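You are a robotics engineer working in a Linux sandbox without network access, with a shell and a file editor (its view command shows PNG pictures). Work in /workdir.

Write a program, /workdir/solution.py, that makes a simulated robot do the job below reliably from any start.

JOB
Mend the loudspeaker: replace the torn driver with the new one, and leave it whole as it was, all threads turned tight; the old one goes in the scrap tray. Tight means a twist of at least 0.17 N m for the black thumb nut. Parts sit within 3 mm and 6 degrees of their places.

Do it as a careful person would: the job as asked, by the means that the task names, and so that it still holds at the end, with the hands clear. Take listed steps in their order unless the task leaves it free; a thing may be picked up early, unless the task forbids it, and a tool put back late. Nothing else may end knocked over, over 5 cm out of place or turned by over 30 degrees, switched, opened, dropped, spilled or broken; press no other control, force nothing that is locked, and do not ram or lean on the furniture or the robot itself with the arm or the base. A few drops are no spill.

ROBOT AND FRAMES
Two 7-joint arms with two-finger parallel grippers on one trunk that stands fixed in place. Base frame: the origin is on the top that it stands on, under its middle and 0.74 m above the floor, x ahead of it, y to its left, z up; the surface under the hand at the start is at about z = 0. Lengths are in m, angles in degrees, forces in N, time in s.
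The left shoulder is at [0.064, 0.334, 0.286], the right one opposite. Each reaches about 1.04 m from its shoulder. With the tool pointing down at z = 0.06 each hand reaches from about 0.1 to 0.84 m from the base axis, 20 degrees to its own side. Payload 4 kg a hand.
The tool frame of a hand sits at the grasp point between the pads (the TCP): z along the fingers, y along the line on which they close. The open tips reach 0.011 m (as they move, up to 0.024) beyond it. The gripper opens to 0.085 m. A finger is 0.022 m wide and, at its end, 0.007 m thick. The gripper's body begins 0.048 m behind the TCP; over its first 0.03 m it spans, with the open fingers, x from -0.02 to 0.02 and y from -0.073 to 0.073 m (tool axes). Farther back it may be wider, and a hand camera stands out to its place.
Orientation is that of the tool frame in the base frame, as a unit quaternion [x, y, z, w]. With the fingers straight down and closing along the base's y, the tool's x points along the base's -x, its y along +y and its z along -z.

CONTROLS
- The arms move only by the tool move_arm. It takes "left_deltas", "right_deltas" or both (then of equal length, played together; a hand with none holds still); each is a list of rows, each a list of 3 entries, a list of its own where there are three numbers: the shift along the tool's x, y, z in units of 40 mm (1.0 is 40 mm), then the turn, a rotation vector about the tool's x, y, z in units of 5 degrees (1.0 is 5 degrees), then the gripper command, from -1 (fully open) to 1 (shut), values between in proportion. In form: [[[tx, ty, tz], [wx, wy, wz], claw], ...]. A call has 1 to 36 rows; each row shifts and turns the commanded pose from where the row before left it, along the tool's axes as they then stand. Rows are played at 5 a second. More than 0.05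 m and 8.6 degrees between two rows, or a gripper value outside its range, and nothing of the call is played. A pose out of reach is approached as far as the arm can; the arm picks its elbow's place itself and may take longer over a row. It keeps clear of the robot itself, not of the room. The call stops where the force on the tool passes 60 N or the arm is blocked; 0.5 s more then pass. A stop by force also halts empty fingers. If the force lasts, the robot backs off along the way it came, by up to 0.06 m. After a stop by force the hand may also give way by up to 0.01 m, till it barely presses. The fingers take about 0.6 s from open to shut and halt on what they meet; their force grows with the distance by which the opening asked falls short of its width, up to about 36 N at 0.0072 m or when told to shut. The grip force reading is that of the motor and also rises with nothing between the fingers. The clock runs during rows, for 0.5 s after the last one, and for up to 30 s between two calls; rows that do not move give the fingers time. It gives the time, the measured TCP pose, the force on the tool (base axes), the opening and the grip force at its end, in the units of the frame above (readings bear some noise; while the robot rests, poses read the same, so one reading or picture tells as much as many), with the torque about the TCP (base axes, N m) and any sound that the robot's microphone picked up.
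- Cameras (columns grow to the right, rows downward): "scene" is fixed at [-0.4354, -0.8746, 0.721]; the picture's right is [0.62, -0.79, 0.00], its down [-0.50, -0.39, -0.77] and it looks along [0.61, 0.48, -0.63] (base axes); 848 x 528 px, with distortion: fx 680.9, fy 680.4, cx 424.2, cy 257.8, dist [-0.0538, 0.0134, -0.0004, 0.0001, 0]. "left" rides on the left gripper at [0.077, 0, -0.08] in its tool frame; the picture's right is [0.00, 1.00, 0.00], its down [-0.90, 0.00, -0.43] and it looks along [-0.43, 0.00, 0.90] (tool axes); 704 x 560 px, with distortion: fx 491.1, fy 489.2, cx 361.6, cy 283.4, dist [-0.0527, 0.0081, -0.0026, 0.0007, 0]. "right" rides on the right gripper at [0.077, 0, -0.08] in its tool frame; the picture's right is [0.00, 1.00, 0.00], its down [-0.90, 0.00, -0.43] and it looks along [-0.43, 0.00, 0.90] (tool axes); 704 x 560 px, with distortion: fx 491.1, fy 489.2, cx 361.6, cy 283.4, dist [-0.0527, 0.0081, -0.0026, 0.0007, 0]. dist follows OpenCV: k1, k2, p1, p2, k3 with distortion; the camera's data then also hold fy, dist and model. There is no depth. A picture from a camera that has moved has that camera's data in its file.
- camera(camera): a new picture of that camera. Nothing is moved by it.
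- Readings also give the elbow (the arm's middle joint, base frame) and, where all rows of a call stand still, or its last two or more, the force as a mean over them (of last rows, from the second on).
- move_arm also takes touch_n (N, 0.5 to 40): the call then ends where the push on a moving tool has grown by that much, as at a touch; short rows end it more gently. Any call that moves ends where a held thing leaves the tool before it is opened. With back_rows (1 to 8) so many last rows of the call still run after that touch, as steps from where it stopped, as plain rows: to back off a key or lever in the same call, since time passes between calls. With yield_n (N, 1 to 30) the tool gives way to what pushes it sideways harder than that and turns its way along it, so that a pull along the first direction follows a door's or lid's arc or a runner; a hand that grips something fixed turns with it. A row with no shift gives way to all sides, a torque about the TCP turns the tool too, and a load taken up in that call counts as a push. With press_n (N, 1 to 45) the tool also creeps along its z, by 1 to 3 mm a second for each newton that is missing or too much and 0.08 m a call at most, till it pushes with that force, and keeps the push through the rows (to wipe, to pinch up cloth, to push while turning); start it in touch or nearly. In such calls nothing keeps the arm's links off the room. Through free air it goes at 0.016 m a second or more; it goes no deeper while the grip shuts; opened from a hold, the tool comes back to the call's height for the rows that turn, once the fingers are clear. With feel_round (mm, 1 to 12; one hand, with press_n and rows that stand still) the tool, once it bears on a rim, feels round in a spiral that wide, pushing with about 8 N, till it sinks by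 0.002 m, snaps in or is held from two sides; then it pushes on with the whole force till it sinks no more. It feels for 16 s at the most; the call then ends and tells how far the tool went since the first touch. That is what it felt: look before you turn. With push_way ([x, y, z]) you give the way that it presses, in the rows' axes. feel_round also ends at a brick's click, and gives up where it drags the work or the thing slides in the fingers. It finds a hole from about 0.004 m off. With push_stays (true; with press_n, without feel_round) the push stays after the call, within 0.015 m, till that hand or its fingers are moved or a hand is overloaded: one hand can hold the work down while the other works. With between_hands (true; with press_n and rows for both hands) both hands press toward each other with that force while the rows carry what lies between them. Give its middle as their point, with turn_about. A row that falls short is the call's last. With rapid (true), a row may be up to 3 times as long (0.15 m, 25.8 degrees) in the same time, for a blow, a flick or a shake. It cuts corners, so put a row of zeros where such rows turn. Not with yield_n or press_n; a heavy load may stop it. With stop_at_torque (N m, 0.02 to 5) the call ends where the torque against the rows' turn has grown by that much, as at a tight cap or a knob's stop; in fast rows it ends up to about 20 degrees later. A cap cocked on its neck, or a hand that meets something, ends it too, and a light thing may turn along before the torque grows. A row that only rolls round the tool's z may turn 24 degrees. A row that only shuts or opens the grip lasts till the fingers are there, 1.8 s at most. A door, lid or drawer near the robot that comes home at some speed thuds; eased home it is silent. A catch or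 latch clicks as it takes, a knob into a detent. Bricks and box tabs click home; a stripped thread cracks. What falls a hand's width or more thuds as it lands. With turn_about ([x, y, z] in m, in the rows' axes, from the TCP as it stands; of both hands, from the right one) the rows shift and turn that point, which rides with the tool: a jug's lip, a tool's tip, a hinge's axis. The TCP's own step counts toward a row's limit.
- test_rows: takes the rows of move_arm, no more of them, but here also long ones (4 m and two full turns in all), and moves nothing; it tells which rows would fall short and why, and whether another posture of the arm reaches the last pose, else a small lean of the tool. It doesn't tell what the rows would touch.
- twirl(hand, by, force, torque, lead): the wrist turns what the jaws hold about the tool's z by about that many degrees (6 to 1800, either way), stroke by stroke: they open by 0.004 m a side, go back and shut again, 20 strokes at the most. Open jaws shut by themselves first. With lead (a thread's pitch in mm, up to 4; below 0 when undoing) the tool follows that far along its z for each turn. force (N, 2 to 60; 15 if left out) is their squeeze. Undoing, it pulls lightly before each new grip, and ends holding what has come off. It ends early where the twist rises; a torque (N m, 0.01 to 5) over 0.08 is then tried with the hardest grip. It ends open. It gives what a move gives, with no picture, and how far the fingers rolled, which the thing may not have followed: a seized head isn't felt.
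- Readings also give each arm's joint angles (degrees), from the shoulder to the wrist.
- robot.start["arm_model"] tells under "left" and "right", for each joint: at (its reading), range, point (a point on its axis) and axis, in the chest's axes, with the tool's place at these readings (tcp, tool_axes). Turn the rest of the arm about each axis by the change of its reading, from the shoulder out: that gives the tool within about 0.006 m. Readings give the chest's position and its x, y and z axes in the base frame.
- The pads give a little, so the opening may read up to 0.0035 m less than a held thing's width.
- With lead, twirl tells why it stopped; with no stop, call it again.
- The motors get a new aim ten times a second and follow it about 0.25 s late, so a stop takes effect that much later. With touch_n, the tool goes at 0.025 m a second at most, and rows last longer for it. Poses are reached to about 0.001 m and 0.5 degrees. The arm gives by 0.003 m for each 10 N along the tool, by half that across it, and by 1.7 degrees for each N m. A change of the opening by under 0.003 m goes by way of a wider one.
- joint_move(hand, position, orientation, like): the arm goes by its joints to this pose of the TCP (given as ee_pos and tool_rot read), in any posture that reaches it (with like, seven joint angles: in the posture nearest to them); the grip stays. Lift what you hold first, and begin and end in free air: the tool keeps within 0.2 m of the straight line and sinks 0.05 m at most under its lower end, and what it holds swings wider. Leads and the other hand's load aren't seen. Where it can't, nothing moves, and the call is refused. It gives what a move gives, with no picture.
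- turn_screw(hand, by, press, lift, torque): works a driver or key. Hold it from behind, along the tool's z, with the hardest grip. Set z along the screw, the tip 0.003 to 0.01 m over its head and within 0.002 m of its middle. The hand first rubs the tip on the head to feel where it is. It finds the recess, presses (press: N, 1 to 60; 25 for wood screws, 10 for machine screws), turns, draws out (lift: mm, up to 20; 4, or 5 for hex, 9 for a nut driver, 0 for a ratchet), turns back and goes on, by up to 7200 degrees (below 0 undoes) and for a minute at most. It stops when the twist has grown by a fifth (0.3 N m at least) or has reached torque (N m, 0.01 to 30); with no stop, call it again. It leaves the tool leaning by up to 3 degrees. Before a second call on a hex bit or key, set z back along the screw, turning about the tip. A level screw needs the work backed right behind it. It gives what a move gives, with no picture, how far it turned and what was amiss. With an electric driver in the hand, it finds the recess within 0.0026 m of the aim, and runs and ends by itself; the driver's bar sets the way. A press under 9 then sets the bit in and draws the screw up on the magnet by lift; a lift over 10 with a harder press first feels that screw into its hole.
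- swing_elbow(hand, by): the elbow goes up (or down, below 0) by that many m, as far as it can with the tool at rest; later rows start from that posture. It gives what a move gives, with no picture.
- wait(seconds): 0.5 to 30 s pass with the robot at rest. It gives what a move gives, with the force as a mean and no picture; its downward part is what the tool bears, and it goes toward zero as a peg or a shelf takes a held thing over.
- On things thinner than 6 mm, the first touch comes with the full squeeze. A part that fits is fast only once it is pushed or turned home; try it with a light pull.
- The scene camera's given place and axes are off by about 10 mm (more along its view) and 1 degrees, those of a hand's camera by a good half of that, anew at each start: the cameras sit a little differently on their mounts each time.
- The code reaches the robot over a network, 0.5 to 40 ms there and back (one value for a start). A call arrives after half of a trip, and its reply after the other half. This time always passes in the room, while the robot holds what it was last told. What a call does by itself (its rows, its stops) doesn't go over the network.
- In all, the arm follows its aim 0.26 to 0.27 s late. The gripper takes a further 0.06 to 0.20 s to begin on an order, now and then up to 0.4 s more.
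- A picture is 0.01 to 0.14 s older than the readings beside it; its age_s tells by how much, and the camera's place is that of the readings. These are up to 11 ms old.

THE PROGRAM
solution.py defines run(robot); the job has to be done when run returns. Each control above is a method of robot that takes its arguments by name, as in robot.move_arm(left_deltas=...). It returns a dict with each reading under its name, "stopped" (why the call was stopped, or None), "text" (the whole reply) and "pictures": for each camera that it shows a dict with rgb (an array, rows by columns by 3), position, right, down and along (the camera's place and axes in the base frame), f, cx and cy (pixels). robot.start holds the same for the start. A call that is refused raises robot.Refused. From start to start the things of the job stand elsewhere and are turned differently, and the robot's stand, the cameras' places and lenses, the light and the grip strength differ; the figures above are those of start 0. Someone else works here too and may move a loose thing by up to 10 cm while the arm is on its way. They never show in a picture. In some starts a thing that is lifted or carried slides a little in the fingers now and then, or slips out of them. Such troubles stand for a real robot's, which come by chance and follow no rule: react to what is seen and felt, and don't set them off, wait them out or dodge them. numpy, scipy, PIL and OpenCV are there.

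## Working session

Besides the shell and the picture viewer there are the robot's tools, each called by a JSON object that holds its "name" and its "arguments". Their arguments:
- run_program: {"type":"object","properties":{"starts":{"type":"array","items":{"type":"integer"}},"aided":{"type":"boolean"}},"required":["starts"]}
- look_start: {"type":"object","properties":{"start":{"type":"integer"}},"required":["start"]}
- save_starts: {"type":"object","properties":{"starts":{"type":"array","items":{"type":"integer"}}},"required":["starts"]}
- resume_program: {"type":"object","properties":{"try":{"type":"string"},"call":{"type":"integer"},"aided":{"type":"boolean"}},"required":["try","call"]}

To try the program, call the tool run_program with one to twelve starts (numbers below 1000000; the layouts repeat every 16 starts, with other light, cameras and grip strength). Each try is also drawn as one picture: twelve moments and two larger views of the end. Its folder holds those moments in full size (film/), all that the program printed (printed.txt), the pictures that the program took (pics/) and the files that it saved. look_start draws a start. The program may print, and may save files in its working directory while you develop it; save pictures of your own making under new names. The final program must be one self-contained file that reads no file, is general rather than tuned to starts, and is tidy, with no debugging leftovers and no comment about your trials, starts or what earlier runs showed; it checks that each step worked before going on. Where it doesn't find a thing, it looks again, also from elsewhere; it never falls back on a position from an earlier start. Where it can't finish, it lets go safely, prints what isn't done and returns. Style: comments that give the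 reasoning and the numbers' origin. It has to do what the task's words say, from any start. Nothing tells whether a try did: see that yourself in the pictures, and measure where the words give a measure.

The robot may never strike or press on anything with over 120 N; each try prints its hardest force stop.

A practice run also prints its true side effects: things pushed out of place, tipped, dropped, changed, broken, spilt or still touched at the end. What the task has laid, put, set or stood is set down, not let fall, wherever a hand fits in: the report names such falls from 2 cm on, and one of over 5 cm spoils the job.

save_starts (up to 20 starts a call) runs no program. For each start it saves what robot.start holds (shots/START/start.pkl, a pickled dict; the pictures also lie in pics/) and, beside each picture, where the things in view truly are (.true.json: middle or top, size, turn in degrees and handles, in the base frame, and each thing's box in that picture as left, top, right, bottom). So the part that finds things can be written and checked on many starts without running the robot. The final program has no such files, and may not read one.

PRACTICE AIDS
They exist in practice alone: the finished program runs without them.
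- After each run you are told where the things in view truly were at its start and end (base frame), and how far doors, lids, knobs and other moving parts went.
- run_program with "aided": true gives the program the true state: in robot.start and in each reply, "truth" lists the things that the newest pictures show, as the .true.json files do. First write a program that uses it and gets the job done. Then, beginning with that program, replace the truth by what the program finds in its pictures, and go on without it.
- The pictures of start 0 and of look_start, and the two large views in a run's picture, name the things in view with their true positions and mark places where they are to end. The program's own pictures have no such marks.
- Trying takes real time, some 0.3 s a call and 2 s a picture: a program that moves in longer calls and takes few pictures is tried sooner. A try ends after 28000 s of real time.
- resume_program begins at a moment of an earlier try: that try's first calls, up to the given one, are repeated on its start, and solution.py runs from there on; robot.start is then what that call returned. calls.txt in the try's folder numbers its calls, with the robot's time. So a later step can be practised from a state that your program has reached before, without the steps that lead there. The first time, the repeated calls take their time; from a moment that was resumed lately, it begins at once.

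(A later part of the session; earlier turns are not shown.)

```bash
cd /workdir; cat dev/src/f_scout.py dev/src/z_dev.py
```

```text
# ---------------------------------------------------------------- finding things

def camera_poses(target, yaws, tilts, distances, sides=0):
    """Tool poses that show target at some distances, and some focal lengths to the side. It is
    held a little above the picture's middle, clear of the fingers."""
    yaw, tilt, distance, side = np.stack(np.meshgrid(yaws, tilts, distances, sides), -1).reshape(-1, 4).T
    sight = np.c_[side, np.full(len(side), -0.06), np.ones(len(side))] * distance[:, None]
    return poses_with(CAMERA + sight @ CAMERA_AXES.T, target, yaw, tilt), np.c_[distance, side]


class Scout(Pilot):
    """Finds the things of the job in the cameras' pictures, and finds them again."""

    def hide_arms(self, picture, pieces):
        """The links' shapes are rough, so what has a colour within them is not hidden."""
        picture.hidden |= picture.cover(pieces + STANDS) & ~(picture.wood | picture.red | picture.yellow)

    def look(self, arm):
        """A hand camera's picture, with the robot and what the hand holds left out."""
        picture = Picture(self.robot.camera(camera=arm.side)["pictures"][arm.side], arm.mount)
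        arm.read_camera(picture.data)
        picture.hidden |= picture.cover([piece @ arm.axes.T + arm.place for piece in hand_pieces(arm.width)[:4]])
        if arm.hold:
            self.see_hold(arm, picture)
        self.hide_arms(picture, arm.covers()[:1] + self.other(arm).covers())
        return picture

    def hints(self, thing):
        """Where the scene camera, which is good to a few cm, sees something like it."""
        picture = Picture(self.robot.camera(camera="scene")["pictures"]["scene"])
        self.hide_arms(picture, [piece for arm in self.arms for piece in arm.covers()])
        tone = table_tone([picture], PROBES)
        if tone is None:
            return []
        table, middle = picture.table(tone), np.array([0.15, 0])
        if thing is self.bench.new:
            return yellow_cones(picture, table, middle, 0.85)[:3]
        outline, colour, period = (BOX, picture.wood, 90) if thing is BOX else (TRAY, picture.red, 180)
        return [pose[:2] for _, pose in find_boxes(picture, outline, colour, table, middle, 0.85, period)[:3]]

    def view(self, target, distances, close=False, unlike=()):
        """Take a hand's camera to where it sees target well, and from another side than some
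        earlier pictures; returns the arm and its picture."""
        poses, sights = camera_poses(target, np.arange(-180, 180, 15), (-15, 0, 12, 25, 35), distances)
        eyes = placed(CAMERA[None], poses)[:, 0]
        against = 8 * self.bench.screens(eyes, target) - poses[:, 4] / 25 + 15 * sights[:, 0]
        for picture in unlike:    # lines of sight 35 degrees apart give a good depth
            apart = length((eyes - target) / sights[:, :1] - (picture.place - target) / length(picture.place - target))
            against += 10 * np.maximum(1 - apart / 0.6, 0)
        # No look is worth going where the hand might touch something. A lost part may stand
        # on the grille, 0.14 high.
        clear = self.bench.suspicion(placed(np.concatenate(hand_pieces(FULL_OPENING)), poses)) == 0
        against[poses[:, 2] < np.where(clear & close, 0.18, HIGH)] = np.inf
        arms = [arm for arm in self.arms if arm.hold] or [arm for arm in self.arms if arm.mount.any() or not close]

        def go():
            options = []
            for arm in arms:
                own = arm.unwound(poses)
                # A change of arms takes time; the first to work is the one that is nearer.
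                change = 4 * (arm is not self.busy) if self.busy else 20 * length(target[:2] - arm.column)
                rolled = ((own[:, 3] - arm.outward(own)) / 150) ** 2    # which makes the elbow drift
                cost = self.cost(arm, own, arm.width) + arm.effort(own) + against + change + rolled
                options.append((cost.min(), arm, own[cost.argmin()]))
            cost, arm, pose = min(options, key=lambda option: option[0])
            if np.isinf(cost):
                raise NoWay("no camera gets there")
            self.travel(arm, pose)
            return arm, self.look(arm)
        return persist(go)

    def roam(self, spots):
        """Pictures from high above some spots, each with its bare table, which goes on the map."""
        for spot in spots:
            target = np.r_[spot[:2], 0]
            cell = cell_of(target)
            if from_stands(target) < 0.02 or (self.bench.steepest[cell] > 0.8 and self.bench.leeway[0][cell] < -0.08):
                continue
            try:
                arm, picture = self.view(target, (0.44, 0.48, 0.54))
            except NoWay:
                continue
            if arm.tone is None:
                probes = [circle(radius, 0, spot[:2]) for radius in (0.1, 0.14, 0.18)]
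                arm.tone = table_tone([picture], np.concatenate([PROBES, *probes]))
            if arm.tone is not None:
                table = picture.table(arm.tone)
                self.bench.carve(picture, table)
                yield picture, table

    def search(self, thing, last):
        """Pictures of ever more places where a thing may be: where it was, where the scene
        camera hints at it, and all round the cabinet (or the robot, if that isn't known)."""
        def spots():
            if last is not None:
                yield last
            hints = self.hints(thing) if thing in (BOX, TRAY, self.bench.new) else []
            yield from hints
            for spot in hints[:1] if last is None else [last]:
                yield from circle(0.12, 0, spot[:2], 4)
            if self.bench.cabinet is None:
                for arm in self.arms:
                    yield from arm.column + 0.22 * heading(arm.outward(arm.pose) + np.array([0, 55, -55, -110, 110]))
            else:
                for radius, count in ((0.2, 6), (0.38, 10)):
                    yield from circle(radius, 0, self.bench.cabinet[:2], count)
        return self.roam(spots())

    def see_cabinet(self, picture):
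        pose, share = fit([picture], [BOX], standing(0), self.bench.cabinet, (0.01, 0.01, 5))
        if share > 0.55:
            self.bench.set_cabinet(pose)
        return share > 0.55

    def see_tray(self, picture):
        pose, share = fit([picture], [TRAY], standing(0), self.bench.tray, (0.01, 0.01, 5))
        if share > 0.55:
            self.bench.tray = pose
        return share > 0.55

    def see_part(self, picture, part):
        foot, yaw, share = fit_part(picture, part.kind, part.foot, part.yaw)
        if share > FITS:
            part.foot, part.yaw = foot, yaw
        return share > FITS

    def see_hold(self, arm, picture):
        """Measure how the part sits in the fingers, and keep it out of the rest of the picture."""
        hold = arm.hold
        if not arm.grips(hold.kind):
            raise Dropped(f"{hold.part.name} is not in the fingers")
        hold.sure = not hold.kind.lean and fit_hold(picture, hold, arm.axes, arm.place)
        picture.hidden |= picture.cover(hold.kind.placed(arm.axes @ hold.axes(), arm.place + arm.axes @ hold.foot))

    def find_cabinet(self):
        bench = self.bench
        for picture, table in self.search(BOX, bench.cabinet):
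            for _, guess in find_boxes(picture, BOX, picture.wood, table, picture.place, 0.5, 90):
                # The camera may still be 1 cm off its given place, so the height is left open.
                pose, share = fit([picture], [BOX], standing(0), np.r_[guess, 0], (0.01, 0.01, 8, 0.008))
                # The box looks the same from four sides; only one has no wood where the studs are.
                feet = np.concatenate([circle(0.001, CABINET_TOP + 0.002, stud, 6) for stud in STUDS])
                wood = [picture.sample(picture.wood, feet @ spin(pose[2] + turn).T + pose[[0, 1, 3]], 0.5).mean()
                        for turn in (0, 90, 180, 270)]
                if share > 0.55 and abs(pose[3]) < 0.025 and np.diff(np.sort(wood))[0] > 0.2:
                    bench.set_cabinet(pose[:3] + (0, 0, 90 * np.argmin(wood)))
                    bench.refresh()
                    return
        raise Trouble("the cabinet is not to be seen")

    def spot_tray(self, picture, table):
        for _, guess in find_boxes(picture, TRAY, picture.red, table, picture.place, 0.5, 180):
            pose, share = fit([picture], [TRAY], standing(0), np.r_[guess, 0], (0.01, 0.01, 8, 0.008))
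            if share > 0.55 and abs(pose[3]) < 0.025:
                self.bench.tray = pose[:3]
                return True
        return False

    def find_tray(self):
        if not any(self.spot_tray(*seen) for seen in self.search(TRAY, self.bench.tray)):
            raise Trouble("the scrap tray is not to be seen")
        self.bench.refresh()

    def traces(self, picture, table, part):
        """The pixels that may be a lost part's. What else looks like it is hidden."""
        bench, kind = self.bench, part.kind.upright
        alike = [TERMINALS @ spin(bench.cabinet[2]).T + bench.in_cabinet(np.zeros(3))]
        for other in bench.parts:
            if other.foot is not None and (other.kind is NUT or not other.mounted):
                alike += other.kind.placed(spin(other.yaw), other.foot)
        if kind is RING:
            alike.append(TRAY.pieces[0] @ spin(bench.tray[2]).T + np.r_[bench.tray[:2], 0])
        picture.hidden |= picture.cover(alike)
        traces = picture.red if kind is RING else ~(table | picture.wood | picture.red)
        if kind in (NUT, DRIVER):    # lit from above, black is hardly darker than the table
            span = int(2 * kind.width * picture.focal[0] / picture.place[2])
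            traces = np.clip(picture.darkness(span) / 0.3 - 0.3, picture.yellow, 1) * ~(picture.wood | picture.red)
        return traces * (picture.hidden == 0)

    def likely(self, picture, table, part, near, reach):
        """Spots where the part may be, each after a score that is over 0.7 for most true ones."""
        bench, kind = self.bench, part.kind.upright
        if not part.handled:
            return [(1 - length(spot[:2] - near[:2]) / 2, spot) for spot in yellow_cones(picture, table, near, reach)]
        traces, plain = self.traces(picture, table, part), table | picture.wood | picture.red
        if bench.grille.mounted:
            plain |= picture.cover(GRILLE.placed(spin(bench.grille.yaw), bench.grille.foot)) > 0
        covered = ndimage.binary_erosion(bench.large, iterations=2)

        def allowed(z, points):    # at the rim of floor or leaflet, half of what lies round is not plain
            around = picture.sample(plain, points[:, None] + circle(kind.radius + 0.02, 0, count=12), 0.6)
            rests = (np.abs(bench.ground(points) - z) < 0.01) & ~covered[cell_of(points)]
            return rests * np.clip(around.mean(1) / 0.3 - 1.6, 0, 1)
        spots = [np.r_[spot, z] for z in (0, CABINET_TOP) for spot in seeds(
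            picture, traces, z + kind.height / 2, 1.1 * kind.width, near, reach, 0.45, partial(allowed, z))]
        # Fallen over, a nut leans by 80 degrees and a driver by 73.
        return [(tumbles([picture], kind, spot + UP * kind.height / 2, [77])[0][0], spot) for spot in spots]

    def examine(self, part, spot):
        """Look closely at a spot; True if the part is there. One that has been handled may rest
        anyhow and on anything, which takes pictures from three sides to tell."""
        bench, kind, pictures, traces = self.bench, part.kind.upright, [], []
        for _ in range(3 if part.handled else 1):
            arm, picture = self.view(spot + UP * 0.02, (0.2, 0.24, 0.28, 0.32, 0.36, 0.44, 0.5), True, pictures)
            table = picture.smooth if arm.tone is None else picture.table(arm.tone)
            if bench.screens(picture.place[None], spot + UP * 0.02) > 0:
                picture.hidden |= picture.wood
            pictures.append(picture)
            traces.append(self.traces(picture, table, part) if part.handled else None)

        def merit(rest):    # a driver's outline is nearly the same upside down, but not its height
            return rest[2] - 0.1 * (abs(rest[0][2] - bench.ground(rest[0])) > 0.003) - (rest[0][2] < -0.004)
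        if part.handled:
            rests = [rest for point in sightings(pictures, traces, kind.width, spot)
                     for rest in fit_fallen(pictures, kind, point)]
        else:
            rests = [(*fit_part(picture, kind, guess), kind)
                     for guess in [*yellow_cones(picture, table, spot, 0.025)[:1], spot]]
        best = max(rests, key=merit, default=None)
        if best is None or merit(best) < FITS:
            return False
        (part.foot, part.yaw, _, part.kind), part.examined = best, part.handled
        if abs(part.foot[2] - bench.ground(part.foot)) < 0.003:
            part.foot[2] = bench.ground(part.foot)
        offset = part.foot - bench.in_cabinet(part.socket)
        part.mounted = part.kind is kind and length(offset[:2]) < 0.003 and offset[2] < 0.003
        bench.set_cabinet(bench.cabinet)
        return True

    def find_part(self, part, near):
        """Find a part that isn't where it was thought to be."""
        part.lose(near)
        leads, tried = [], []
        for count, (picture, table) in enumerate(self.search(part, near)):
            self.bench.refresh()
            leads += self.likely(picture, table, part, picture.place if near is None else near, 0.4)
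            # The longer the search goes on, the fainter a lead that is worth a close look.
            fresh = (spot for score, spot in sorted(leads, key=lambda lead: -lead[0])
                     if score > 0.7 - 0.02 * count and all(length(spot - other) > 0.02 for other in tried))
            for spot in islice(fresh, 2):
                tried.append(spot)
                with suppress(NoWay):
                    if self.examine(part, spot):
                        return self.bench.refresh()
        raise Trouble(f"{part.name} is not to be seen")

    def calibrate(self, arm):
        """Find the camera's true seat, which is some 6 mm and 0.6 degrees from the given one:
        look at the grille's holes from very different places, and make the views agree."""
        grille = self.bench.grille
        poses, sights = camera_poses(grille.foot + UP * GRILLE.height, np.arange(-180, 180, 15),
                                     (-12, 0, 15, 30), (0.14, 0.22), (-0.25, 0, 0.25))
        poses = arm.unwound(poses)
        cost = self.cost(arm, poses, arm.width)
        good = cost < cost.min() + 3
        poses, traits = poses[good], np.c_[poses[:, 3:] / (70, 30), sights / (0.06, 0.5)][good]
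        chosen = [cost[good].argmin()] if good.any() else []
        while 0 < len(chosen) < 8:
            chosen.append(length(traits[:, None] - traits[chosen]).min(1).argmax())
        views = []
        for pose in sorted(poses[chosen], key=lambda pose: pose[3] * np.sign(poses[:, 3].mean() - arm.pose[3])):
            try:
                self.travel(arm, pose)
            except Replan:
                continue
            picture = self.look(arm)
            match = match_dots(picture, spin(grille.yaw), grille.foot, 0.035)
            if match is not None:
                views.append((picture, *match[2:]))
        if len(views) < 5:
            raise Trouble(f"the {arm.side} camera has too few views of the grille")
        leeway = np.r_[np.full(3, 0.006), np.full(3, 0.01), 0.02, 0.02, 10]
        guess = np.r_[np.zeros(6), grille.foot[:2], grille.yaw]

        def errors(scaled):
            values, misses = guess + scaled * leeway, [scaled]
            axes, foot = standing(grille.foot[2])(values[6:])
            for picture, points, pixels in views:
                picture.remount(values[:6])
                misses.append((picture.pixel(points @ axes.T + foot) - pixels).ravel())
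            return np.concatenate(misses)

        best = least_squares(errors, np.zeros(9), loss="soft_l1", f_scale=0.5)
        if best.fun.std() > 1:    # px; a third of that is usual
            raise Trouble("the grille moved while it was looked at")
        arm.mount = (best.x * leeway)[:6]

    def survey(self):
        """Find cabinet, tray and new driver, and the bare table between them."""
        bench = self.bench
        self.find_cabinet()
        if not self.busy.mount.any():
            self.calibrate(self.busy)
        driver = []
        for picture, table in self.roam([bench.cabinet, *circle(0.2, 0, bench.cabinet[:2], 6)]):
            self.see_cabinet(picture)
            if bench.tray is None:
                self.spot_tray(picture, table)
            driver += self.likely(picture, table, bench.new, bench.cabinet, 0.5)
            bench.refresh()
        if bench.tray is None:
            self.find_tray()
        self.find_part(bench.new, driver[0][1] if driver else None)




# ================================================================ dev wrapper
import pickle, time, traceback, os, json, glob, builtins
np.set_printoptions(precision=3, suppress=True, linewidth=200)
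LOG = open('log.txt', 'w')
ST = dict(t=0, calls=0, pics=0, truth=[], cpu=time.process_time())
def log(*a): builtins.print('%6.1f' % ST['t'], *a, file=LOG, flush=True)
def print(*a): log('PRINT', *a); builtins.print('%.0f' % ST['t'], *a)
def P(p): return '(%.1f %.1f %.1f y%.1f t%.1f)' % (*(p[:3] * 1000), *p[3:])
def mm(v): return None if v is None else np.round(np.array(v) * 1000, 1)
class Spy:
    def __init__(s, robot): s.r = robot; s.start = robot.start; s.Refused = robot.Refused
    def __getattr__(s, name):
        def call(**k):
            ST['calls'] += 1
            try: rep = getattr(s.r, name)(**k)
            except s.Refused as e: log('REFUSED', name, e); raise
            ST['t'] = rep.get('time_s', ST['t'])
            if name == 'camera':
                ST['pics'] += 1; ST['truth'] = rep.get('truth', [])
            snd = [v for kk, v in rep.items() if ('sound' in kk or 'heard' in kk) and v]
            if snd: log('SOUND', snd)
            if name == 'test_rows' and 'every row' not in rep['text']: log('   test:', rep['text'][-400:].replace('\n', ' | '))
            if name == 'swing_elbow': log('   swing', k['hand'], np.round(rep[k['hand'] + '_joint angles']))
            if name == 'move_arm':
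                side = 'left' if 'left_deltas' in k else 'right'; ST['stop'] = rep['stopped']
                if rep['stopped'] and 'asked' not in rep['stopped'] and 'feel_round' not in k: log('   STOP', rep['stopped'], rep[side + '_ee_pos'], rep[side + '_ft_force'], rep[side + '_gripper_width'])
                ex = [l for l in rep['text'].split('\n') if not l.startswith(('left_', 'right_', 'chest', 'time_s', 'stopped')) and 'joints allow' not in l and l.strip()]
                if ex: log('   text', ex)
                if length(np.array(rep[side + '_ft_force'])) > 9: log('   FORCE', rep[side + '_ft_force'], rep[side + '_ee_pos'])
            return rep
        return call
NAMES = {'nut': 'black thumb nut', 'grille': 'round grille', 'ring': 'red spacer ring', 'torn': 'torn driver', 'new': 'new driver'}
def true_of(name, near):
    key = next((v for k, v in NAMES.items() if k in name), name)
    c = [t for t in ST['truth'] if key in t['name'] and 'centre' in t]
    if not c or near is None: return None
    t = min(c, key=lambda t: length(np.array(t['centre'][:2]) - near[:2]))
    ft = np.r_[t['centre'][:2], t['foot_top_z'][0]]
    if 'grille' in key: ft[:2] -= spin(t['yaw'])[:2, :2] @ [0, 0.0092]
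    if 'cabinet' in key: ft[:2] += spin(t['yaw'])[:2, :2] @ [0, 0.0067]
    return ft, t['yaw'], t['tilt']
def err(name, foot, yaw=None):
    t = true_of(name, foot)
    return '' if t is None else ' | err %s yaw %s tilt %s' % (mm(foot - t[0]), t[1] if yaw is None else '%.1f' % wrap(yaw - t[1]), t[2])
def spy(cls, name, text):
    old = getattr(cls, name)
    def new(s, *a, **k):
        r = old(s, *a, **k)
        try:
            t = text(s, r, *a, **k)
            if t is not None: log(' ', name, t)
        except Exception: log('LOGFAIL', name, traceback.format_exc())
        return r
    setattr(cls, name, new)
def keep(s, pic, arm):
    pickle.dump(dict(pic={**pic.data, 'rgb': cv2.imencode('.png', pic.data['rgb'])[1]}, hidden=np.packbits(pic.hidden), mount=arm.mount, p=arm.place, R=arm.axes, w=arm.width, tone=arm.tone, truth=ST['truth'],
                     hold=arm.hold and (arm.hold.foot, arm.hold.tilt, arm.hold.turn, arm.hold.part.name, arm.hold.kind.lean)), open('cam_%06.1f.pkl' % ST['t'], 'wb'))
_fit = fit
def fit(*a, **k):
    r = _fit(*a, **k); ST['shares'] = '[%.2f]' % r[1]; return r
_init = Replan.__init__
Replan.__init__ = lambda s, *a: (log('   replan:', *a), _init(s, *a))[1]
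NoWay.__init__ = lambda s, *a: (log('   noway:', *a), _init(s, *a))[1]
spy(Scout, 'look', keep)
spy(Scout, 'hints', lambda s, r, thing: [mm(x) for x in r])
spy(Pilot, 'drive', lambda s, r, arm, way, onward=(): f"{arm.side} {P(way[-1])} top {max(w[2] for w in way):.2f} q {np.round(arm.joints[:3])} elb {length(arm.elbow - arm.links(arm.pose[None])[0, 1]):.2f}")
spy(Scout, 'see_cabinet', lambda s, r, p: f"{r} {ST['shares']} {mm(s.bench.cabinet[:2])} {s.bench.cabinet[2]:.2f}" + err('cabinet', np.r_[s.bench.cabinet[:2], 0], s.bench.cabinet[2]))
spy(Scout, 'find_cabinet', lambda s, r: f"{ST['shares']} {s.bench.cabinet} tone {s.busy.tone:.3f}" + err('cabinet', np.r_[s.bench.cabinet[:2], 0], s.bench.cabinet[2]))
spy(Scout, 'see_tray', lambda s, r, p: f"{r} {ST['shares']} {s.bench.tray}" + err('scrap tray', np.r_[s.bench.tray[:2], 0], s.bench.tray[2]))
spy(Scout, 'spot_tray', lambda s, r, p, t: f"{ST['shares']} {s.bench.tray}" + err('scrap tray', np.r_[s.bench.tray[:2], 0], s.bench.tray[2]) if r else None)
spy(Scout, 'see_part', lambda s, r, p, part: f"{part.name} {r} {ST['shares']} {mm(part.foot)}" + err(part.name, part.foot, part.yaw if part.kind is GRILLE else None))
spy(Scout, 'find_part', lambda s, r, part, near: f"{part.name} lean {part.kind.lean} yaw {part.yaw:.0f} {mm(part.foot)}" + err(part.name, part.foot))
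spy(Scout, 'examine', lambda s, r, part, spot: f"{r} {mm(spot)}" + err(part.name, spot))
_ff = fit_fallen
def fit_fallen(*a):
    r = list(_ff(*a)); b = sorted(r, key=lambda x: -x[2])
    log('   fallen', mm(a[2]), ['%.2f l%d z%.0f' % (x[2], x[3].lean, x[0][2] * 1000) for x in b[:1] + [x for x in b if abs(x[3].lean - b[0][3].lean) > 20][:1]]); return r
spy(Scout, 'likely', lambda s, r, p, t, part, *a: f"{part.name} {[(round(float(v), 2), mm(x).tolist()) for v, x in sorted(r, key=lambda l: -l[0])[:3]]}" if r else None)
spy(Scout, 'see_hold', lambda s, r, arm, p: f"{arm.hold.part.name} {arm.hold.sure} {ST['shares']} sunk {arm.hold.sunk*1000:.1f} foot-plan {mm(arm.hold.foot - Hold.planned(arm.hold.part, arm.pose[4]).foot)} dtilt {arm.hold.tilt - arm.pose[4]:.1f} w {arm.width}" + err(arm.hold.part.name, arm.place + arm.axes @ arm.hold.foot))
spy(Scout, 'calibrate', lambda s, r, arm: f"{arm.side} {mm(arm.mount[:3])} {np.degrees(arm.mount[3:])} n {ST.get('n')} rms {ST.get('rms'):.2f}")
_ls = least_squares
def least_squares(*a, **k):
    r = _ls(*a, **k); ST['rms'] = r.fun.std(); ST['n'] = len(r.fun) // 2; return r
spy(Arm, 'creep', lambda s, r, z, *a: f"{r} to {z*1000:.1f} at {P(s.measured())} f {s.force}")
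spy(Job, 'plan_pick', lambda s, r, part, where, ch: f"{part.name} {where} {r[0].side} {P(r[2])} {P(r[3])}")
spy(Job, 'plan_turning', lambda s, r, nut, ch: f"{nut.name} {r[0].side} tilt {r[1].tilt:.1f} {r[2][0]:.0f}..{r[2][-1]:.0f} at {r[3]:.0f}")
spy(Job, 'stroke_ends', lambda s, r, *a: np.round(r))
spy(Arm, 'feel_round', lambda s, r: f"{P(s.measured())} {ST.get('stop')}")
spy(Arm, 'untwist', lambda s, r: np.round(s.joints))
spy(Arm, 'twist', lambda s, r: f"{r:.3f}" if r > 0.07 else None)
spy(Job, 'spin_on', lambda s, r, arm, hold, *a: f"{r} {hold.part.undone:.0f}")
spy(Job, 'stroke', lambda s, r, arm, hold, *a, **k: f"{r} {hold.part.undone:.0f} off {mm(arm.place - arm.pose[:3])} f {arm.force} q3 {arm.joints[2]:.0f} w {arm.width}" if r or DEV.get('strokes') else None)
spy(Bench, 'carve', lambda s, r, *a: '')
_drive = Pilot.drive
def drive(s, arm, way, onward=()):
    rng = ST.setdefault('rng', np.random.default_rng(int(s.robot.start['pictures']['scene']['f'] * 1000)))
    key = (ST.get('step'), arm.hold and arm.hold.part.name)
    if arm.hold and DEV.get('drop') and key not in ST.setdefault('dropped', set()):
        ST['dropped'].add(key)
        if rng.random() < DEV['drop']:
            arm.move(*way[:rng.integers(1, len(way))])
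            if DEV.get('lift'): s.rise(arm, arm.pose[2] + rng.choice(DEV['lift']))
            log('INJECT DROP', arm.hold.part.name, mm(arm.place + arm.axes @ arm.hold.foot))
            arm.grip(arm.width + 0.012); arm.grip(0)
            raise Dropped('it left the fingers (injected)')
    return _drive(s, arm, way, onward)
Pilot.drive = drive
def save(job, k):
    b = job.bench
    pickle.dump(dict(k=k, calls=ST['calls'], bench={n: getattr(b, n) for n in ('cabinet', 'tray', 'shunned', 'open_spots', 'covered', 'steepest')}, empty=np.packbits(b.empty),
                     parts=[(p.mounted, p.foot, p.yaw, p.undone) for p in b.parts], arms=[(a.mount, a.tone, a.opening) for a in job.arms], busy=job.busy and job.busy.side,
                     where=[a.place for a in job.arms]), open('state_%02d.pkl' % k, 'wb'))
def restore(job, d):
    b = job.bench; b.__dict__.update(d['bench']); b.empty = np.unpackbits(d['empty'])[:b.empty.size].reshape(b.empty.shape) > 0
    for p, v in zip(b.parts, d['parts']): p.mounted, p.foot, p.yaw, p.undone = v
    for a, v in zip(job.arms, d['arms']): a.mount, a.tone, a.opening = v
    job.busy = next((a for a in job.arms if a.side == d['busy']), None); b.refresh()
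def run(robot):
    job = Job(Spy(robot)); steps = job.steps(); first = 0; ST['t'] = robot.start['time_s']
    if DEV.get('state'):
        ds = [pickle.load(open(f, 'rb')) for f in glob.glob(DEV['state'])]
        d = min(ds, key=lambda d: sum(length(a.place - w) for a, w in zip(job.arms, d['where']))); restore(job, d); first = d['k']
    def wrapped(k, name, step):
        def go():
            ST['step'] = k; log('STEP', k, name, 'calls', ST['calls'], 'cpu %.0f' % (time.process_time() - ST['cpu'])); save(job, k)
            step()
        return name, go
    chosen = [wrapped(k, *s) for k, s in enumerate(steps) if k >= first and k in DEV.get('steps', range(99))]
    job.steps = lambda: chosen + ([('probe', lambda: probe(job))] if DEV.get('probe') else [])
    try: job.mend()
    except Exception: log(traceback.format_exc()); builtins.print(traceback.format_exc()[-600:])
    save(job, 99); log('END calls', ST['calls'], 'pics', ST['pics'], 'cpu %.0f' % (time.process_time() - ST['cpu']))
```

```bash
cd /workdir; cat dev/src/b_vision.py dev/src/d_bench.py | head -c 29000
```

```text
# ---------------------------------------------------------------- pictures

class Picture:
    """A picture with its camera. mount is the correction of a hand camera's seat: a shift
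    and a rotation vector (radians) in the camera's axes."""

    def __init__(self, data, mount=np.zeros(6)):
        self.data = data
        self.size = np.array(data["rgb"].shape[1::-1])
        self.focal = np.array([data["f"], data.get("fy", data["f"])])
        self.middle = np.array([data["cx"], data["cy"]])
        self.dist = np.array(data.get("dist", np.zeros(5)), float)
        self.hidden = np.zeros(data["rgb"].shape[:2], np.uint8)
        self.remount(mount)

    def remount(self, mount):
        given = Rotation.from_matrix(np.c_[self.data["right"], self.data["down"], self.data["along"]])
        self.place = np.array(self.data["position"]) + given.apply(mount[:3])
        self.axes = (given * Rotation.from_rotvec(mount[3:])).as_matrix()

    def ideal(self, points):
        """Where points would show without the lens's distortion, in focal lengths."""
        seen = (points - self.place) @ self.axes
        return seen[..., :2] / np.maximum(seen[..., 2:], 0.005)

    def pixel(self, points):
        x, y = np.moveaxis(self.ideal(points), -1, 0)
        k1, k2, p1, p2, k3 = self.dist
        r = np.minimum(x * x + y * y, 2)
        gain = 1 + r * (k1 + r * (k2 + r * k3))
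        return self.middle + self.focal * np.stack(
            [x * gain + 2 * p1 * x * y + p2 * (r + 2 * x * x),
             y * gain + p1 * (r + 2 * y * y) + 2 * p2 * x * y], -1)

    def rays(self, pixels):
        matrix = np.r_[np.c_[np.diag(self.focal), self.middle], [UP]]
        ideal = cv2.undistortPoints(np.reshape(pixels, (-1, 1, 2)), matrix, self.dist)[:, 0]
        return np.c_[ideal, np.ones(len(ideal))] @ self.axes.T

    def sample(self, image, points, outside=0.0):
        """The image's values where points show, and outside where they are not in view."""
        pixels = np.rint(self.pixel(points))
        inside = ((pixels >= 3) & (pixels < self.size - 3)).all(-1)
        column, row = np.moveaxis(np.clip(pixels, 0, self.size - 1).astype(int), -1, 0)
        return np.where(inside & (self.hidden[row, column] == 0), image[row, column], outside)

    def shows(self, points):
        return self.sample(self.hidden, points, 1) == 0

    def cover(self, pieces):
        """The pixels taken up by convex pieces, with a seam of 3 px for blur."""
        mask = np.zeros_like(self.hidden)
        for piece in pieces:
            ahead = piece[(piece - self.place) @ self.axes[:, 2] > 0.01]
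            if len(ahead):
                corners = np.clip(self.pixel(ahead), -5000, 5000).astype(np.int32)
                cv2.fillConvexPoly(mask, cv2.convexHull(corners), 1)
        return cv2.dilate(mask, np.ones((7, 7), np.uint8))

    @cached_property
    def layers(self):
        """Ratios of colours, which shade and exposure leave alone, and the brightness. Blur
        shifts an edge in a ratio, but not in light and ruddy, which share a smooth scale."""
        r, g, b = cv2.split(cv2.GaussianBlur(self.data["rgb"].astype(np.float32), (0, 0), 0.8))
        grey = (r + g + b) / 3
        scale = cv2.GaussianBlur(grey, (0, 0), 8) + 10
        warm, red = (r - b) / (r + b + 20), (r - g) / (r + g + 20)
        return {"warm": warm, "red": red, "grey": grey,
                "wood": warm - 3 * np.maximum(red - 0.5 * warm - 0.04, 0),    # warm, but not red
                "light": grey / scale, "ruddy": (r - 1.3 * g) / scale}

    # Under any of the lights, (warm, red) is about (0.35, 0.14) for the cabinet's wood,
    # (0.5, 0.08) for the new cone and (0.58, 0.53) for tray and ring; greys stay under 0.15.
    @cached_property
    def wood(self):
        warm, red = self.layers["warm"], self.layers["red"]
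        return (warm > 0.2) & (red > 0.27 * warm) & (red < 0.62 * warm)

    @cached_property
    def yellow(self):
        return (self.layers["warm"] > 0.33) & (self.layers["red"] < 0.29 * self.layers["warm"])

    @cached_property
    def red(self):
        return self.layers["red"] > 0.33

    def darkness(self, span):
        """How much darker a pixel is than what lies round it, for spots under span px."""
        grey = self.layers["grey"]
        return 1 - grey / (2 + cv2.morphologyEx(grey, cv2.MORPH_CLOSE, np.ones((span, span), np.uint8)))

    @cached_property
    def dots(self):
        """The middles of all small, dark, roundish spots."""
        _, _, stats, middles = cv2.connectedComponentsWithStats((self.darkness(23) > 0.35).astype(np.uint8))
        area = stats[:, cv2.CC_STAT_AREA]
        box = stats[:, cv2.CC_STAT_WIDTH] * stats[:, cv2.CC_STAT_HEIGHT]
        return middles[(area > 8) & (area < 350) & (area > 0.6 * box)]

    @cached_property
    def smooth(self):
        """Pixels without pattern or edge: the table has neither, floor and print have."""
        rough = cv2.GaussianBlur(np.abs(cv2.Laplacian(self.layers["light"], -1, ksize=3)), (0, 0), 2)
        return rough < max(0.05, 2 * np.percentile(rough, 20))

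    @cached_property
    def tone(self):
        return cv2.GaussianBlur(self.layers["warm"], (0, 0), 2)

    def table(self, tone):
        """Pixels of bare table, whose warmth in this camera is tone. Paper, wall and robot
        are warmer by about 0.06; shadows take away less than half of the light."""
        mask = self.smooth & (np.abs(self.tone - tone) < 0.032) & (self.hidden == 0)
        if not mask.any():
            return mask
        shade = self.layers["grey"] / np.median(self.layers["grey"][mask])
        return mask & (shade > 0.55) & (shade < 1.5)


def table_tone(pictures, probes):
    """The table's warmth, from probes most of which lie on it. It is the bluest thing there."""
    values = np.concatenate([p.sample(np.where(p.smooth & (p.layers["grey"] > 45), p.tone, np.nan),
                                      probes, np.nan) for p in pictures])
    values = values[values < 0.15]
    if len(values) < 20:
        return None
    return np.median(values[np.abs(values - np.percentile(values, 20)) < 0.025])


def silhouette(picture, piece):
    """A convex piece's rim as the camera sees it: its corners, those that follow them, and
    the outward normals in the picture."""
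    ideal = picture.ideal(piece)
    first = cv2.convexHull(ideal.astype(np.float32), returnPoints=False)[:, 0]
    second = np.roll(first, -1)
    along = ideal[second] - ideal[first]
    return first, second, along[:, ::-1] * (1, -1) / (length(along)[:, None] + 1e-12)


def rim_points(picture, outline, axes, foot):
    """Points on an outline, 4 px apart, in the thing's frame, with their normals."""
    placed = [piece @ axes.T + foot for piece in outline.pieces]
    rims = [silhouette(picture, piece) for piece in placed]
    points, normals = [], []
    for own, (first, second, normal) in list(enumerate(rims))[outline.faint:]:
        ideal = picture.ideal(placed[own])
        run = np.r_[0, np.cumsum(length(ideal[second] - ideal[first]) * picture.focal[0] + 1e-9)]
        marks = np.arange(0, run[-1], max(4, run[-1] / 400))
        side = np.searchsorted(run, marks, "right") - 1
        part = ((marks - run[side]) / np.diff(run)[side])[:, None]
        local = outline.pieces[own][first[side]] * (1 - part) + outline.pieces[own][second[side]] * part
        seen = picture.ideal(local @ axes.T + foot)
        keep = np.ones(len(local), bool)
        for other, (corners, _, outward) in enumerate(rims):
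            if other != own:
                beyond = ((seen[:, None] - picture.ideal(placed[other][corners])) * outward).sum(-1)
                beyond = beyond.max(1) * picture.focal[0]
                keep &= beyond < -1 if outline.window else beyond > 1
        points.append(local[keep])
        normals.append(normal[side][keep])
    return np.concatenate(points), np.concatenate(normals)


def edge_offsets(picture, outline, pixels, normals, reach):
    """How far out along each normal the picture has its edge (px); nan where it has none."""
    if not len(pixels):
        return np.zeros(0)
    steps = np.arange(-reach - 3, reach + 3.1, 0.5)
    lines = (pixels[:, None] + normals[:, None] * steps[:, None]).astype(np.float32)
    values = cv2.remap(picture.layers[outline.layer], lines[..., 0], lines[..., 1],
                       cv2.INTER_LINEAR, borderMode=cv2.BORDER_REPLICATE)
    fall = -2 * ndimage.gaussian_filter1d(values, 1.5, axis=1, order=1)
    fall = outline.sign * fall if outline.sign else np.abs(fall)
    peak = (fall >= np.roll(fall, 1, 1)) & (fall >= np.roll(fall, -1, 1)) & (np.abs(steps) <= reach)
    # Of two edges the nearer one is liked better. Grain alone stays under 0.015 a pixel.
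    merit = np.where(peak & (fall > 0.018), fall * (1 - 0.4 * (steps / reach) ** 2), 0)
    best = np.clip(merit.argmax(1), 1, len(steps) - 2)
    before, at, after = (fall[np.arange(len(best)), best + k] for k in (-1, 0, 1))
    offsets = steps[best] + 0.25 * (before - after) / np.minimum(before - 2 * at + after, -1e-9)
    return np.where(merit.max(1) > 0, offsets, np.nan)


FITS = 0.65    # a part's outlines have a share of about 0.95 on it, and under 0.5 elsewhere


def fit(pictures, outlines, place, guess, leeway, reach=14):
    """Lay outlines onto the edges of some pictures. place(values) gives the thing's axes and
    foot; the values stay within about leeway of guess. Returns them and the share of an
    outline's visible points that lie on an edge (0 if hardly any are visible), as a mean."""
    guess, leeway = np.array(guess, float), np.array(leeway, float)
    scaled, units = np.zeros(len(guess)), np.eye(len(guess))

    def measure(span):
        (axes, foot), *nudged = (place(guess + (scaled + nudge) * leeway) for nudge in (0, *(0.01 * units)))
        for picture, outline in product(pictures, outlines):
            points, normals = rim_points(picture, outline, axes, foot)
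            visible = picture.shows(points @ axes.T + foot)
            points, normals = points[visible], normals[visible]
            pixels = picture.pixel(points @ axes.T + foot)
            slope = [((picture.pixel(points @ a.T + f) - pixels) * normals).sum(1) / 0.01 for a, f in nudged]
            yield np.transpose(slope), edge_offsets(picture, outline, pixels, normals, span)

    for span in (reach, reach, reach / 2, 4, 3):
        slope, offsets = map(np.concatenate, zip(*measure(span)))
        slope, offsets = slope[~np.isnan(offsets)], offsets[~np.isnan(offsets)]
        step = np.zeros(len(guess))
        for scale in np.geomspace(span, span / 4, 5):    # points far off the rest fade out
            weight = 1 / (1 + ((offsets - slope @ step) / scale) ** 2) ** 2
            step = np.linalg.solve((slope.T * weight) @ slope + units, (slope.T * weight) @ offsets - scaled)
        scaled = scaled + step
    shares = [np.mean(np.abs(offsets) < 1.5) if len(offsets) > 5 else 0.0 for _, offsets in measure(3)]
    return guess + scaled * leeway, np.mean(shares)


def standing(z):
    """place() for an upright thing with its foot at height z; the values are x, y, and if
    wanted the yaw and a rise."""
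    return lambda values: (spin(sum(values[2:3])), np.array([*values[:2], z + sum(values[3:])]))


def match_dots(picture, axes, foot, reach):
    """Find the grille's holes within reach of where a pose has them. Returns the grille's
    shift and turn in that pose's frame, and the matched DOTS with their pixels; or None."""
    if len(picture.dots) < 30:
        return None
    eye, rays = (picture.place - foot) @ axes, picture.rays(picture.dots) @ axes
    spots = (eye + rays * (GRILLE.height - eye[2]) / rays[:, 2:])[:, :2]
    tree, best = cKDTree(spots), None
    pattern = np.c_[DOTS[:, :2], np.ones(len(DOTS))]
    crowded = tree.query_ball_point(spots, 4.6 * DOT_STEP, return_length=True) >= 30
    # Any hole may pass for the middle one, so the true middle must get its chance to outdo it.
    for middle in spots[crowded & (length(spots) < reach + 4 * DOT_STEP)]:
        # Round the middle hole lies a hexagon, which gives the scale and the turn.
        gaps, nearest = tree.query(middle, 7)
        six = np.exp(6j * np.radians(bearing(spots[nearest[1:]] - middle))).sum()
        turn, scale = np.degrees(np.angle(six)) / 6 - 30, gaps[1:].mean() / DOT_STEP
        turn = wrap(turn, 60)
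        if not 0.8 < scale < 1.2:
            continue
        mapping = np.r_[scale * spin(turn)[:2, :2].T, [middle]]
        for count in (19, 37, 61, 61):
            gaps, nearest = tree.query(pattern[:count] @ mapping)
            hit = np.flatnonzero(gaps < 0.0011)
            if len(hit) < 10:
                break
            mapping = np.linalg.lstsq(pattern[hit], spots[nearest[hit]], rcond=None)[0]
        if len(hit) >= (34 if best is None else len(best[2]) + 1):
            best = middle, turn, DOTS[hit], picture.dots[nearest[hit]]
    return best if best is not None and length(best[0]) < reach else None


def fit_dots(picture, place, guess, leeway, points, pixels):
    def errors(scaled):
        axes, foot = place(guess + scaled * leeway)
        return np.r_[(picture.pixel(points @ axes.T + foot) - pixels).ravel(), scaled]
    return guess + least_squares(errors, np.zeros(len(guess)), loss="soft_l1").x * leeway


def peaks(grid, rich, size, least):
    """The places of a grid, size apart and the best first, at which rich is over least."""
    found = []
    while rich.max() > least and len(found) < 12:
        apart = length(grid - grid[rich.argmax()])
        found.append(grid[(apart < 0.7 * size) & (rich > 0.9 * rich.max())].mean(0))
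        rich = rich * (apart >= size)
    return found


def seeds(picture, image, z, size, near, reach, least, allowed=lambda points: True):
    """Places within reach of near where a patch of that size at height z is rich in image."""
    line = np.arange(-reach - size, reach + size, size / 6)
    grid = block(near[0] + line, near[1] + line, z)
    rich = ndimage.uniform_filter(picture.sample(image, grid).reshape(len(line), -1), 5).ravel()
    rich *= (length(grid[:, :2] - near[:2]) < reach) * allowed(grid)
    return [spot[:2] for spot in peaks(grid, rich, size, least)]


def beside(picture, outline, axes, foot, distance):
    """Points that show that far outside an outline (inside, if distance is below 0)."""
    points, normals = rim_points(picture, outline, axes, foot)
    keep = slice(None, None, max(1, len(points) // 40))
    return points[keep] @ axes.T + foot + distance * normals[keep] @ picture.axes[:, :2].T


def find_boxes(picture, outline, colour, table, near, reach, period):
    """Cabinets or trays within reach of near, as (score, (x, y, yaw)), the best first. The
    colour must fill the outline, and round it must be table: that rules out the leaflet's
    drawings and the wooden table next door. period is the shape's symmetry."""
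    found = []
    shifts = block(*[np.arange(-0.06, 0.061, 0.006)] * 2, 0)[:, None]
    around = table.astype(np.float32) - colour
    for seed in seeds(picture, colour, 0.7 * outline.pieces[0][:, 2].max(), 0.1, near, reach, 0.25):
        best = (0, None)
        seam = max(0.011, 9 * length(picture.place - np.r_[seed, 0]) / picture.focal[0])
        for yaw in range(0, period, 10):
            inner, outer = (beside(picture, outline, spin(yaw), np.r_[seed, 0], d) for d in (-0.007, seam))
            score = (np.maximum(picture.sample(around, outer + shifts, 0.3).mean(1), 0)
                     * picture.sample(colour, inner + shifts, 0.3).mean(1))
            if score.max() > best[0]:
                best = score.max(), np.r_[seed + shifts[score.argmax(), 0, :2], yaw]
        if best[0] > 0.2:
            found.append(best)
    found.sort(key=lambda item: -item[0])
    return [(score, pose) for k, (score, pose) in enumerate(found)
            if all(length(pose[:2] - other[:2]) > 0.12 for _, other in found[:k])]


def yellow_cones(picture, table, near, reach):
    """Feet of what may be the new driver; unlike those in the leaflet it has table round it."""
    return [np.r_[spot, 0] for spot in seeds(picture, picture.yellow, 0.032, 0.036, near, reach, 0.3)
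            if picture.sample(table, circle(0.055, 0, spot), 0.5).mean() > 0.3]


def fit_part(picture, kind, foot, yaw=0.0, reach=14):
    """The foot and yaw of a part close to foot and yaw, and how well it fits there (to 1)."""
    if kind is GRILLE:
        match = match_dots(picture, spin(yaw), foot, reach * 0.0006)
        if match is None:
            return foot, yaw, 0.0
        guess = np.r_[foot[:2] + spin(yaw)[:2, :2] @ match[0], yaw + match[1]]
        values = fit_dots(picture, standing(foot[2]), guess, np.array([0.01, 0.01, 10]), *match[2:])
        # The holes repeat every 60 degrees and the lugs every 120: see which way these lie.
        turns = (0, -60 * np.sign(match[1] or 1))
        lugs = [fit([picture], [LUGS], standing(foot[2]), values + (0, 0, turn), (1e-5, 1e-5, 0.01), 4)[1]
                for turn in turns]
        return np.r_[values[:2], foot[2]], values[2] + turns[int(lugs[1] > lugs[0] + 0.08)], 1.0
    values, share = fit([picture], kind.outlines, standing(foot[2]), np.r_[foot[:2], yaw],
                        (0.01, 0.01, 20 if kind.lean % 180 else 1e-6), reach)
    return np.r_[values[:2], foot[2]], values[2], share


def sightings(pictures, images, size, spot):
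    """Points near spot, at any height up to the nuts' tops, where pictures from different
    sides agree that a thing of that size is rich in their images."""
    line = np.arange(-0.045, 0.046, 0.003)
    grid = block(spot[0] + line, spot[1] + line, np.arange(0.006, 0.14, 0.004))
    votes = []
    for picture, image in zip(pictures, images):
        pixels = int(0.9 * size * picture.focal[0] / length(picture.place - spot))
        votes.append(picture.sample(cv2.blur(image.astype(np.float32), (pixels, pixels)), grid, 0.2))
    return peaks(grid, np.mean(votes, 0), size, 0.25)[:2]


def tumbling(start, middle):
    """place() for a round part whose axis is near the z of the rotation start. The values are
    the place of the point of that axis at height middle, and a rotation vector."""
    def place(values):
        axes = (start * Rotation.from_rotvec(values[3:], degrees=True)).as_matrix()
        return axes, values[:3] - axes @ UP * middle
    return place


def tumbles(pictures, kind, point, leans):
    """Try a round part's outline at all yaws, some leans and small shifts about a point. Returns
    (share of it on sharp edges, place(), its values) for each turn, the best first. Across 4 mm
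    a shadow changes the light by under 0.05, and a part's edge by 0.25 or more."""
    line, body, found = np.linspace(-0.42, 0.42, 17) * kind.width, kind.body, []
    shifts = block(line, line, line[::2] if len(pictures) > 1 else 0)
    middle = np.concatenate(body.pieces[body.faint:])[:, 2].mean()
    images = [np.where(picture.hidden, np.nan, picture.layers[body.layer]) for picture in pictures]
    moves = [np.float32(picture.pixel(point + shifts[:, None]) - picture.pixel(point)) for picture in pictures]
    for angles in [(0, 0), (0, 180), *product(range(0, 360, 20), leans)]:
        place, share = tumbling(Rotation.from_euler("ZY", angles, degrees=True), middle), 0
        for picture, image, move in zip(pictures, images, moves):
            seams = (beside(picture, body, *place(np.r_[point, 0, 0, 0]), out) for out in (-0.002, 0.002))
            inner, outer = (cv2.remap(image, np.float32(picture.pixel(seam)) + move, None, cv2.INTER_NEAREST,
                                      borderValue=np.nan) for seam in seams)
            step = body.sign * (inner - outer) if body.sign else np.abs(inner - outer)
            share += np.nan_to_num(np.clip((step - 0.05) / 0.2, 0, 1), nan=0.25).mean(1) / len(pictures)
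        found.append((share.max(), place, np.r_[point + shifts[share.argmax()], 0, 0, 0]))
    return sorted(found, key=lambda item: -item[0])


def fit_fallen(pictures, kind, point):
    """The ways in which a part may rest about some point, each as its foot, its yaw, how well
    it fits, and its kind."""
    if kind is GRILLE:    # the spacing of its holes tells how high it lies; it is too flat to lean much
        for picture in pictures:
            match = match_dots(picture, np.eye(3), point - UP * kind.waist, 0.05)
            if match is not None:
                guess = np.r_[point + np.r_[match[0], 0], 0, 0, match[1]]
                values = fit_dots(picture, tumbling(Rotation.identity(), kind.waist), guess,
                                  np.array([0.03, 0.03, 0.03, 5, 5, 10]), *match[2:])
                yield *fit_part(picture, kind, values[:3] - UP * kind.waist, values[5]), kind
        return
    for _, place, guess in tumbles(pictures, kind, point, (25, 50, 77, 103, 130, 155))[:10]:
        values, share = fit(pictures, [kind.body], place, guess, (0.005, 0.005, 0.005, 15, 15, 1e-6), 8)
        axes, foot = place(values)
        rest = kind.leaning(np.degrees(np.arccos(np.clip(axes[2, 2], -1, 1))))
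        yield foot + axes[:, 2] * kind.waist - UP * rest.waist, bearing(axes[:, 2]), share, rest


# ---------------------------------------------------------------- what is known of the table

CELL, LEVEL = 0.01, 0.035
CORNER = np.array([-0.6, -1.1])
CELLS = block(*[np.arange(count) * CELL + start for count, start in zip((165, 220), CORNER)], 0).reshape(165, 220, 3)
LEVELS = 8       # 0.28 in all; the leaflet, which is the tallest thing, is 0.265 high
HIGH = 0.33      # at this height of the TCP the hand and its load pass over everything
PROBES = np.concatenate([circle(radius, 0, at) for radius in (0.08, 0.12, 0.16, 0.2, 0.25)
                         for at in (*COLUMNS.values(), (0, 0))])


def from_post(points, at, radius, top):
    return np.maximum(length(points[..., :2] - at[:2]) - radius, points[..., 2] - top)


def from_edges(points, pose, half):
    return (np.abs((points[..., :2] - pose[:2]) @ spin(pose[2])[:2, :2]) - half).max(-1)


def from_pole(points):
    """The pole between the arms leans back by 15 degrees."""
    lean = np.clip(points[..., 2] - 0.08, 0, 0.8) * np.tan(np.radians(15))
    return np.hypot(points[..., 0] + lean, points[..., 1]) - 0.025


def from_stands(points):
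    """Distance to the arms' columns, and to the pole with its foot and bracket."""
    return np.min([*(from_post(points, at, 0.047, 0.34) for at in COLUMNS.values()),
                   from_pole(points), from_post(points, np.zeros(2), 0.047, 0.07),
                   np.maximum(from_edges(points, np.array([-0.03, 0, 0]), (0.095, 0.033)), points[..., 2] - 0.12)], 0)


STANDS = [drum(0.05, 0, 0.07), block((-0.125, 0.065), (-0.035, 0.035), (0.07, 0.12)),
          np.r_[circle(0.028, 0.08), circle(0.028, 0.88, (-0.214, 0))]]    # as pictures show them


def signed_distance(inside):
    return CELL * (ndimage.distance_transform_edt(inside) - ndimage.distance_transform_edt(~inside))


def cell_of(points):
    index = np.clip(np.rint((points[..., :2] - CORNER) / CELL).astype(int), 0, np.array(CELLS.shape[:2]) - 1)
    return index[..., 0], index[..., 1]


class Bench:
    """Where the things of the job are, and a map of the rest: the space that a camera has
    looked through onto bare table is empty, and all other space is suspect."""

    def __init__(self, open_spots):
        self.nuts = [Part(f"nut {k + 1}", NUT, np.r_[stud, NUT.seat]) for k, stud in enumerate(STUDS)]
        self.grille = Part("the grille", GRILLE, UP * GRILLE.seat)
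        self.ring = Part("the spacer ring", RING, UP * RING.seat)
        self.torn = Part("the torn driver", DRIVER, UP * DRIVER.seat)
        self.new = Part("the new driver", DRIVER, UP * DRIVER.seat, mounted=False)
        self.parts = [*self.nuts, self.grille, self.ring, self.torn, self.new]
        self.cabinet = self.tray = None    # each (x, y, yaw)
        self.open_spots = open_spots       # places that are known to be clear of the wall
        self.empty = np.zeros((LEVELS, *CELLS.shape[:2]), bool)
        self.covered = np.ones(CELLS.shape[:2], bool)    # as the steepest look at a cell had it
        self.steepest = np.zeros(CELLS.shape[:2])
        self.shunned = []                  # spots that turned out not to be bare
        self.refresh()

    def in_cabinet(self, socket):
        return np.r_[self.cabinet[:2], 0] + spin(self.cabinet[2]) @ socket

    def set_cabinet(self, pose):
        self.cabinet = pose
        for part in self.parts:
            if part.mounted:
                part.foot, part.yaw = self.in_cabinet(part.socket), pose[2]

    def ground(self, points):
        """The height at which a loose part would rest."""
        return (CABINET_TOP * (from_edges(points, self.cabinet, CABINET_HALF) < 0)
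                + TRAY_FLOOR * (from_edges(points, self.tray, TRAY_HALF) < 0))

    def loose(self):
        return [part for part in self.parts if not part.mounted and part.foot is not None]

    def carve(self, picture, table):
        """The leaflet is a leaning sheet. A slanting look finds table under it, so the steepest
        one decides; and edge-on it is a mere line, so the table's rim counts only low down."""
        steep = picture.shows(CELLS) * picture.place[2] / length(CELLS - picture.place)
        self.covered = np.where(steep > self.steepest, picture.sample(table, CELLS) == 0, self.covered)
        self.steepest = np.maximum(steep, self.steepest)
        inner = cv2.erode(table.astype(np.uint8), np.ones((15, 15), np.uint8))
        for level in range(LEVELS):
            self.empty[level] |= picture.sample(inner if level else table, CELLS + UP * level * LEVEL) > 0

    def footprints(self, margin):
        """The cells on or beside the things whose shape is known."""
        near = from_stands(CELLS + UP * 0.05) < margin
        if self.cabinet is not None:
            near |= from_edges(CELLS, self.cabinet, CABINET_HALF + 0.014) < margin
        if self.tray is not None:
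            near |= from_edges(CELLS, self.tray, TRAY_HALF) < margin
        for part in self.loose():
            near |= from_post(CELLS, part.foot, part.kind.radius, 1) < margin
        return near

    def refresh(self):
        """Work out, level by level, how far each cell is from suspect space."""
        known = self.footprints(0.025)
        # What covers a patch 0.1 wide is none of the parts, nor its shadow.
        covered = (self.covered | ndimage.binary_closing(self.covered)) & ~known
        self.large = covered & (signed_distance(signed_distance(covered) > 0.05) > -0.08)
        self.bare = ndimage.binary_opening(ndimage.binary_closing(self.empty[0]) & ~self.large, iterations=2)
        # Over all things only the wall is in the way, and it lies beyond the table's edge.
        # A hand, which is 0.08 wide each way, fits where it started and over the job's things,
        # and an arm is mounted with room for its shoulder to turn.
        roomy = [*self.open_spots, *(part.foot for part in self.loose()), *[self.tray] * (self.tray is not None)]
        room = [circle(radius, 0, at[:2], 12)[:, :2]
                for radius, places in ((0.08, roomy), (0.13, COLUMNS.values())) for at in places]
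        if self.cabinet is not None:
            patches, _ = ndimage.label(self.bare | known)
            self.bare &= patches == patches[cell_of(self.cabinet)]
            room += [circle(0.18, 0, self.cabinet[:2], 12)[:, :2], CELLS[self.bare][:, :2]]
        corners = np.stack(cell_of(np.concatenate(room))[::-1], 1).astype(np.int32)
        room = cv2.fillConvexPoly(np.zeros(CELLS.shape[:2], np.uint8), cv2.convexHull(corners), 1) > 0
        # Small things don't overhang, so what is empty low down is empty higher up as well.
        clear = ndimage.binary_closing(np.logical_or.accumulate(self.empty | known, 0), np.ones((1, 3, 3)), 2)
        clear[:, self.large] = False
        clear[1:] |= self.empty[1:]
        self.leeway = np.array([signed_distance(level & room) for level in [*clear, room]])

    def suspicion(self, points):
        """How near some points come to suspect space: 0 at 2 cm from it, 1 at 3 cm within."""
        level = np.clip((points[..., 2] / LEVEL).astype(int), 0, LEVELS)
        return np.maximum(0.02 - self.leeway[(level, *cell_of(points))].min(-1), 0) / 0.05

    def gaps(self, points, but):
        """For each known thing but one, how far the points are from it."""
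        yield points[..., 2]
        if self.cabinet is not None:
            yield np.maximum(from_edges(points, self.cabinet, CABINET_HALF + 0.002), points[..., 2] - CABINET_TOP)
            yield from_post(points, self.in_cabinet(np.array([0, -0.06, 0])), 0.028, 0.045)    # terminals
            # A stud is thin enough to pass between the hand's points, so it is taken larger.
            for stud in STUDS:
                yield from_post(points, self.in_cabinet(np.r_[stud, 0]), 0.006, STUD_TOP + 0.008)
        if self
```

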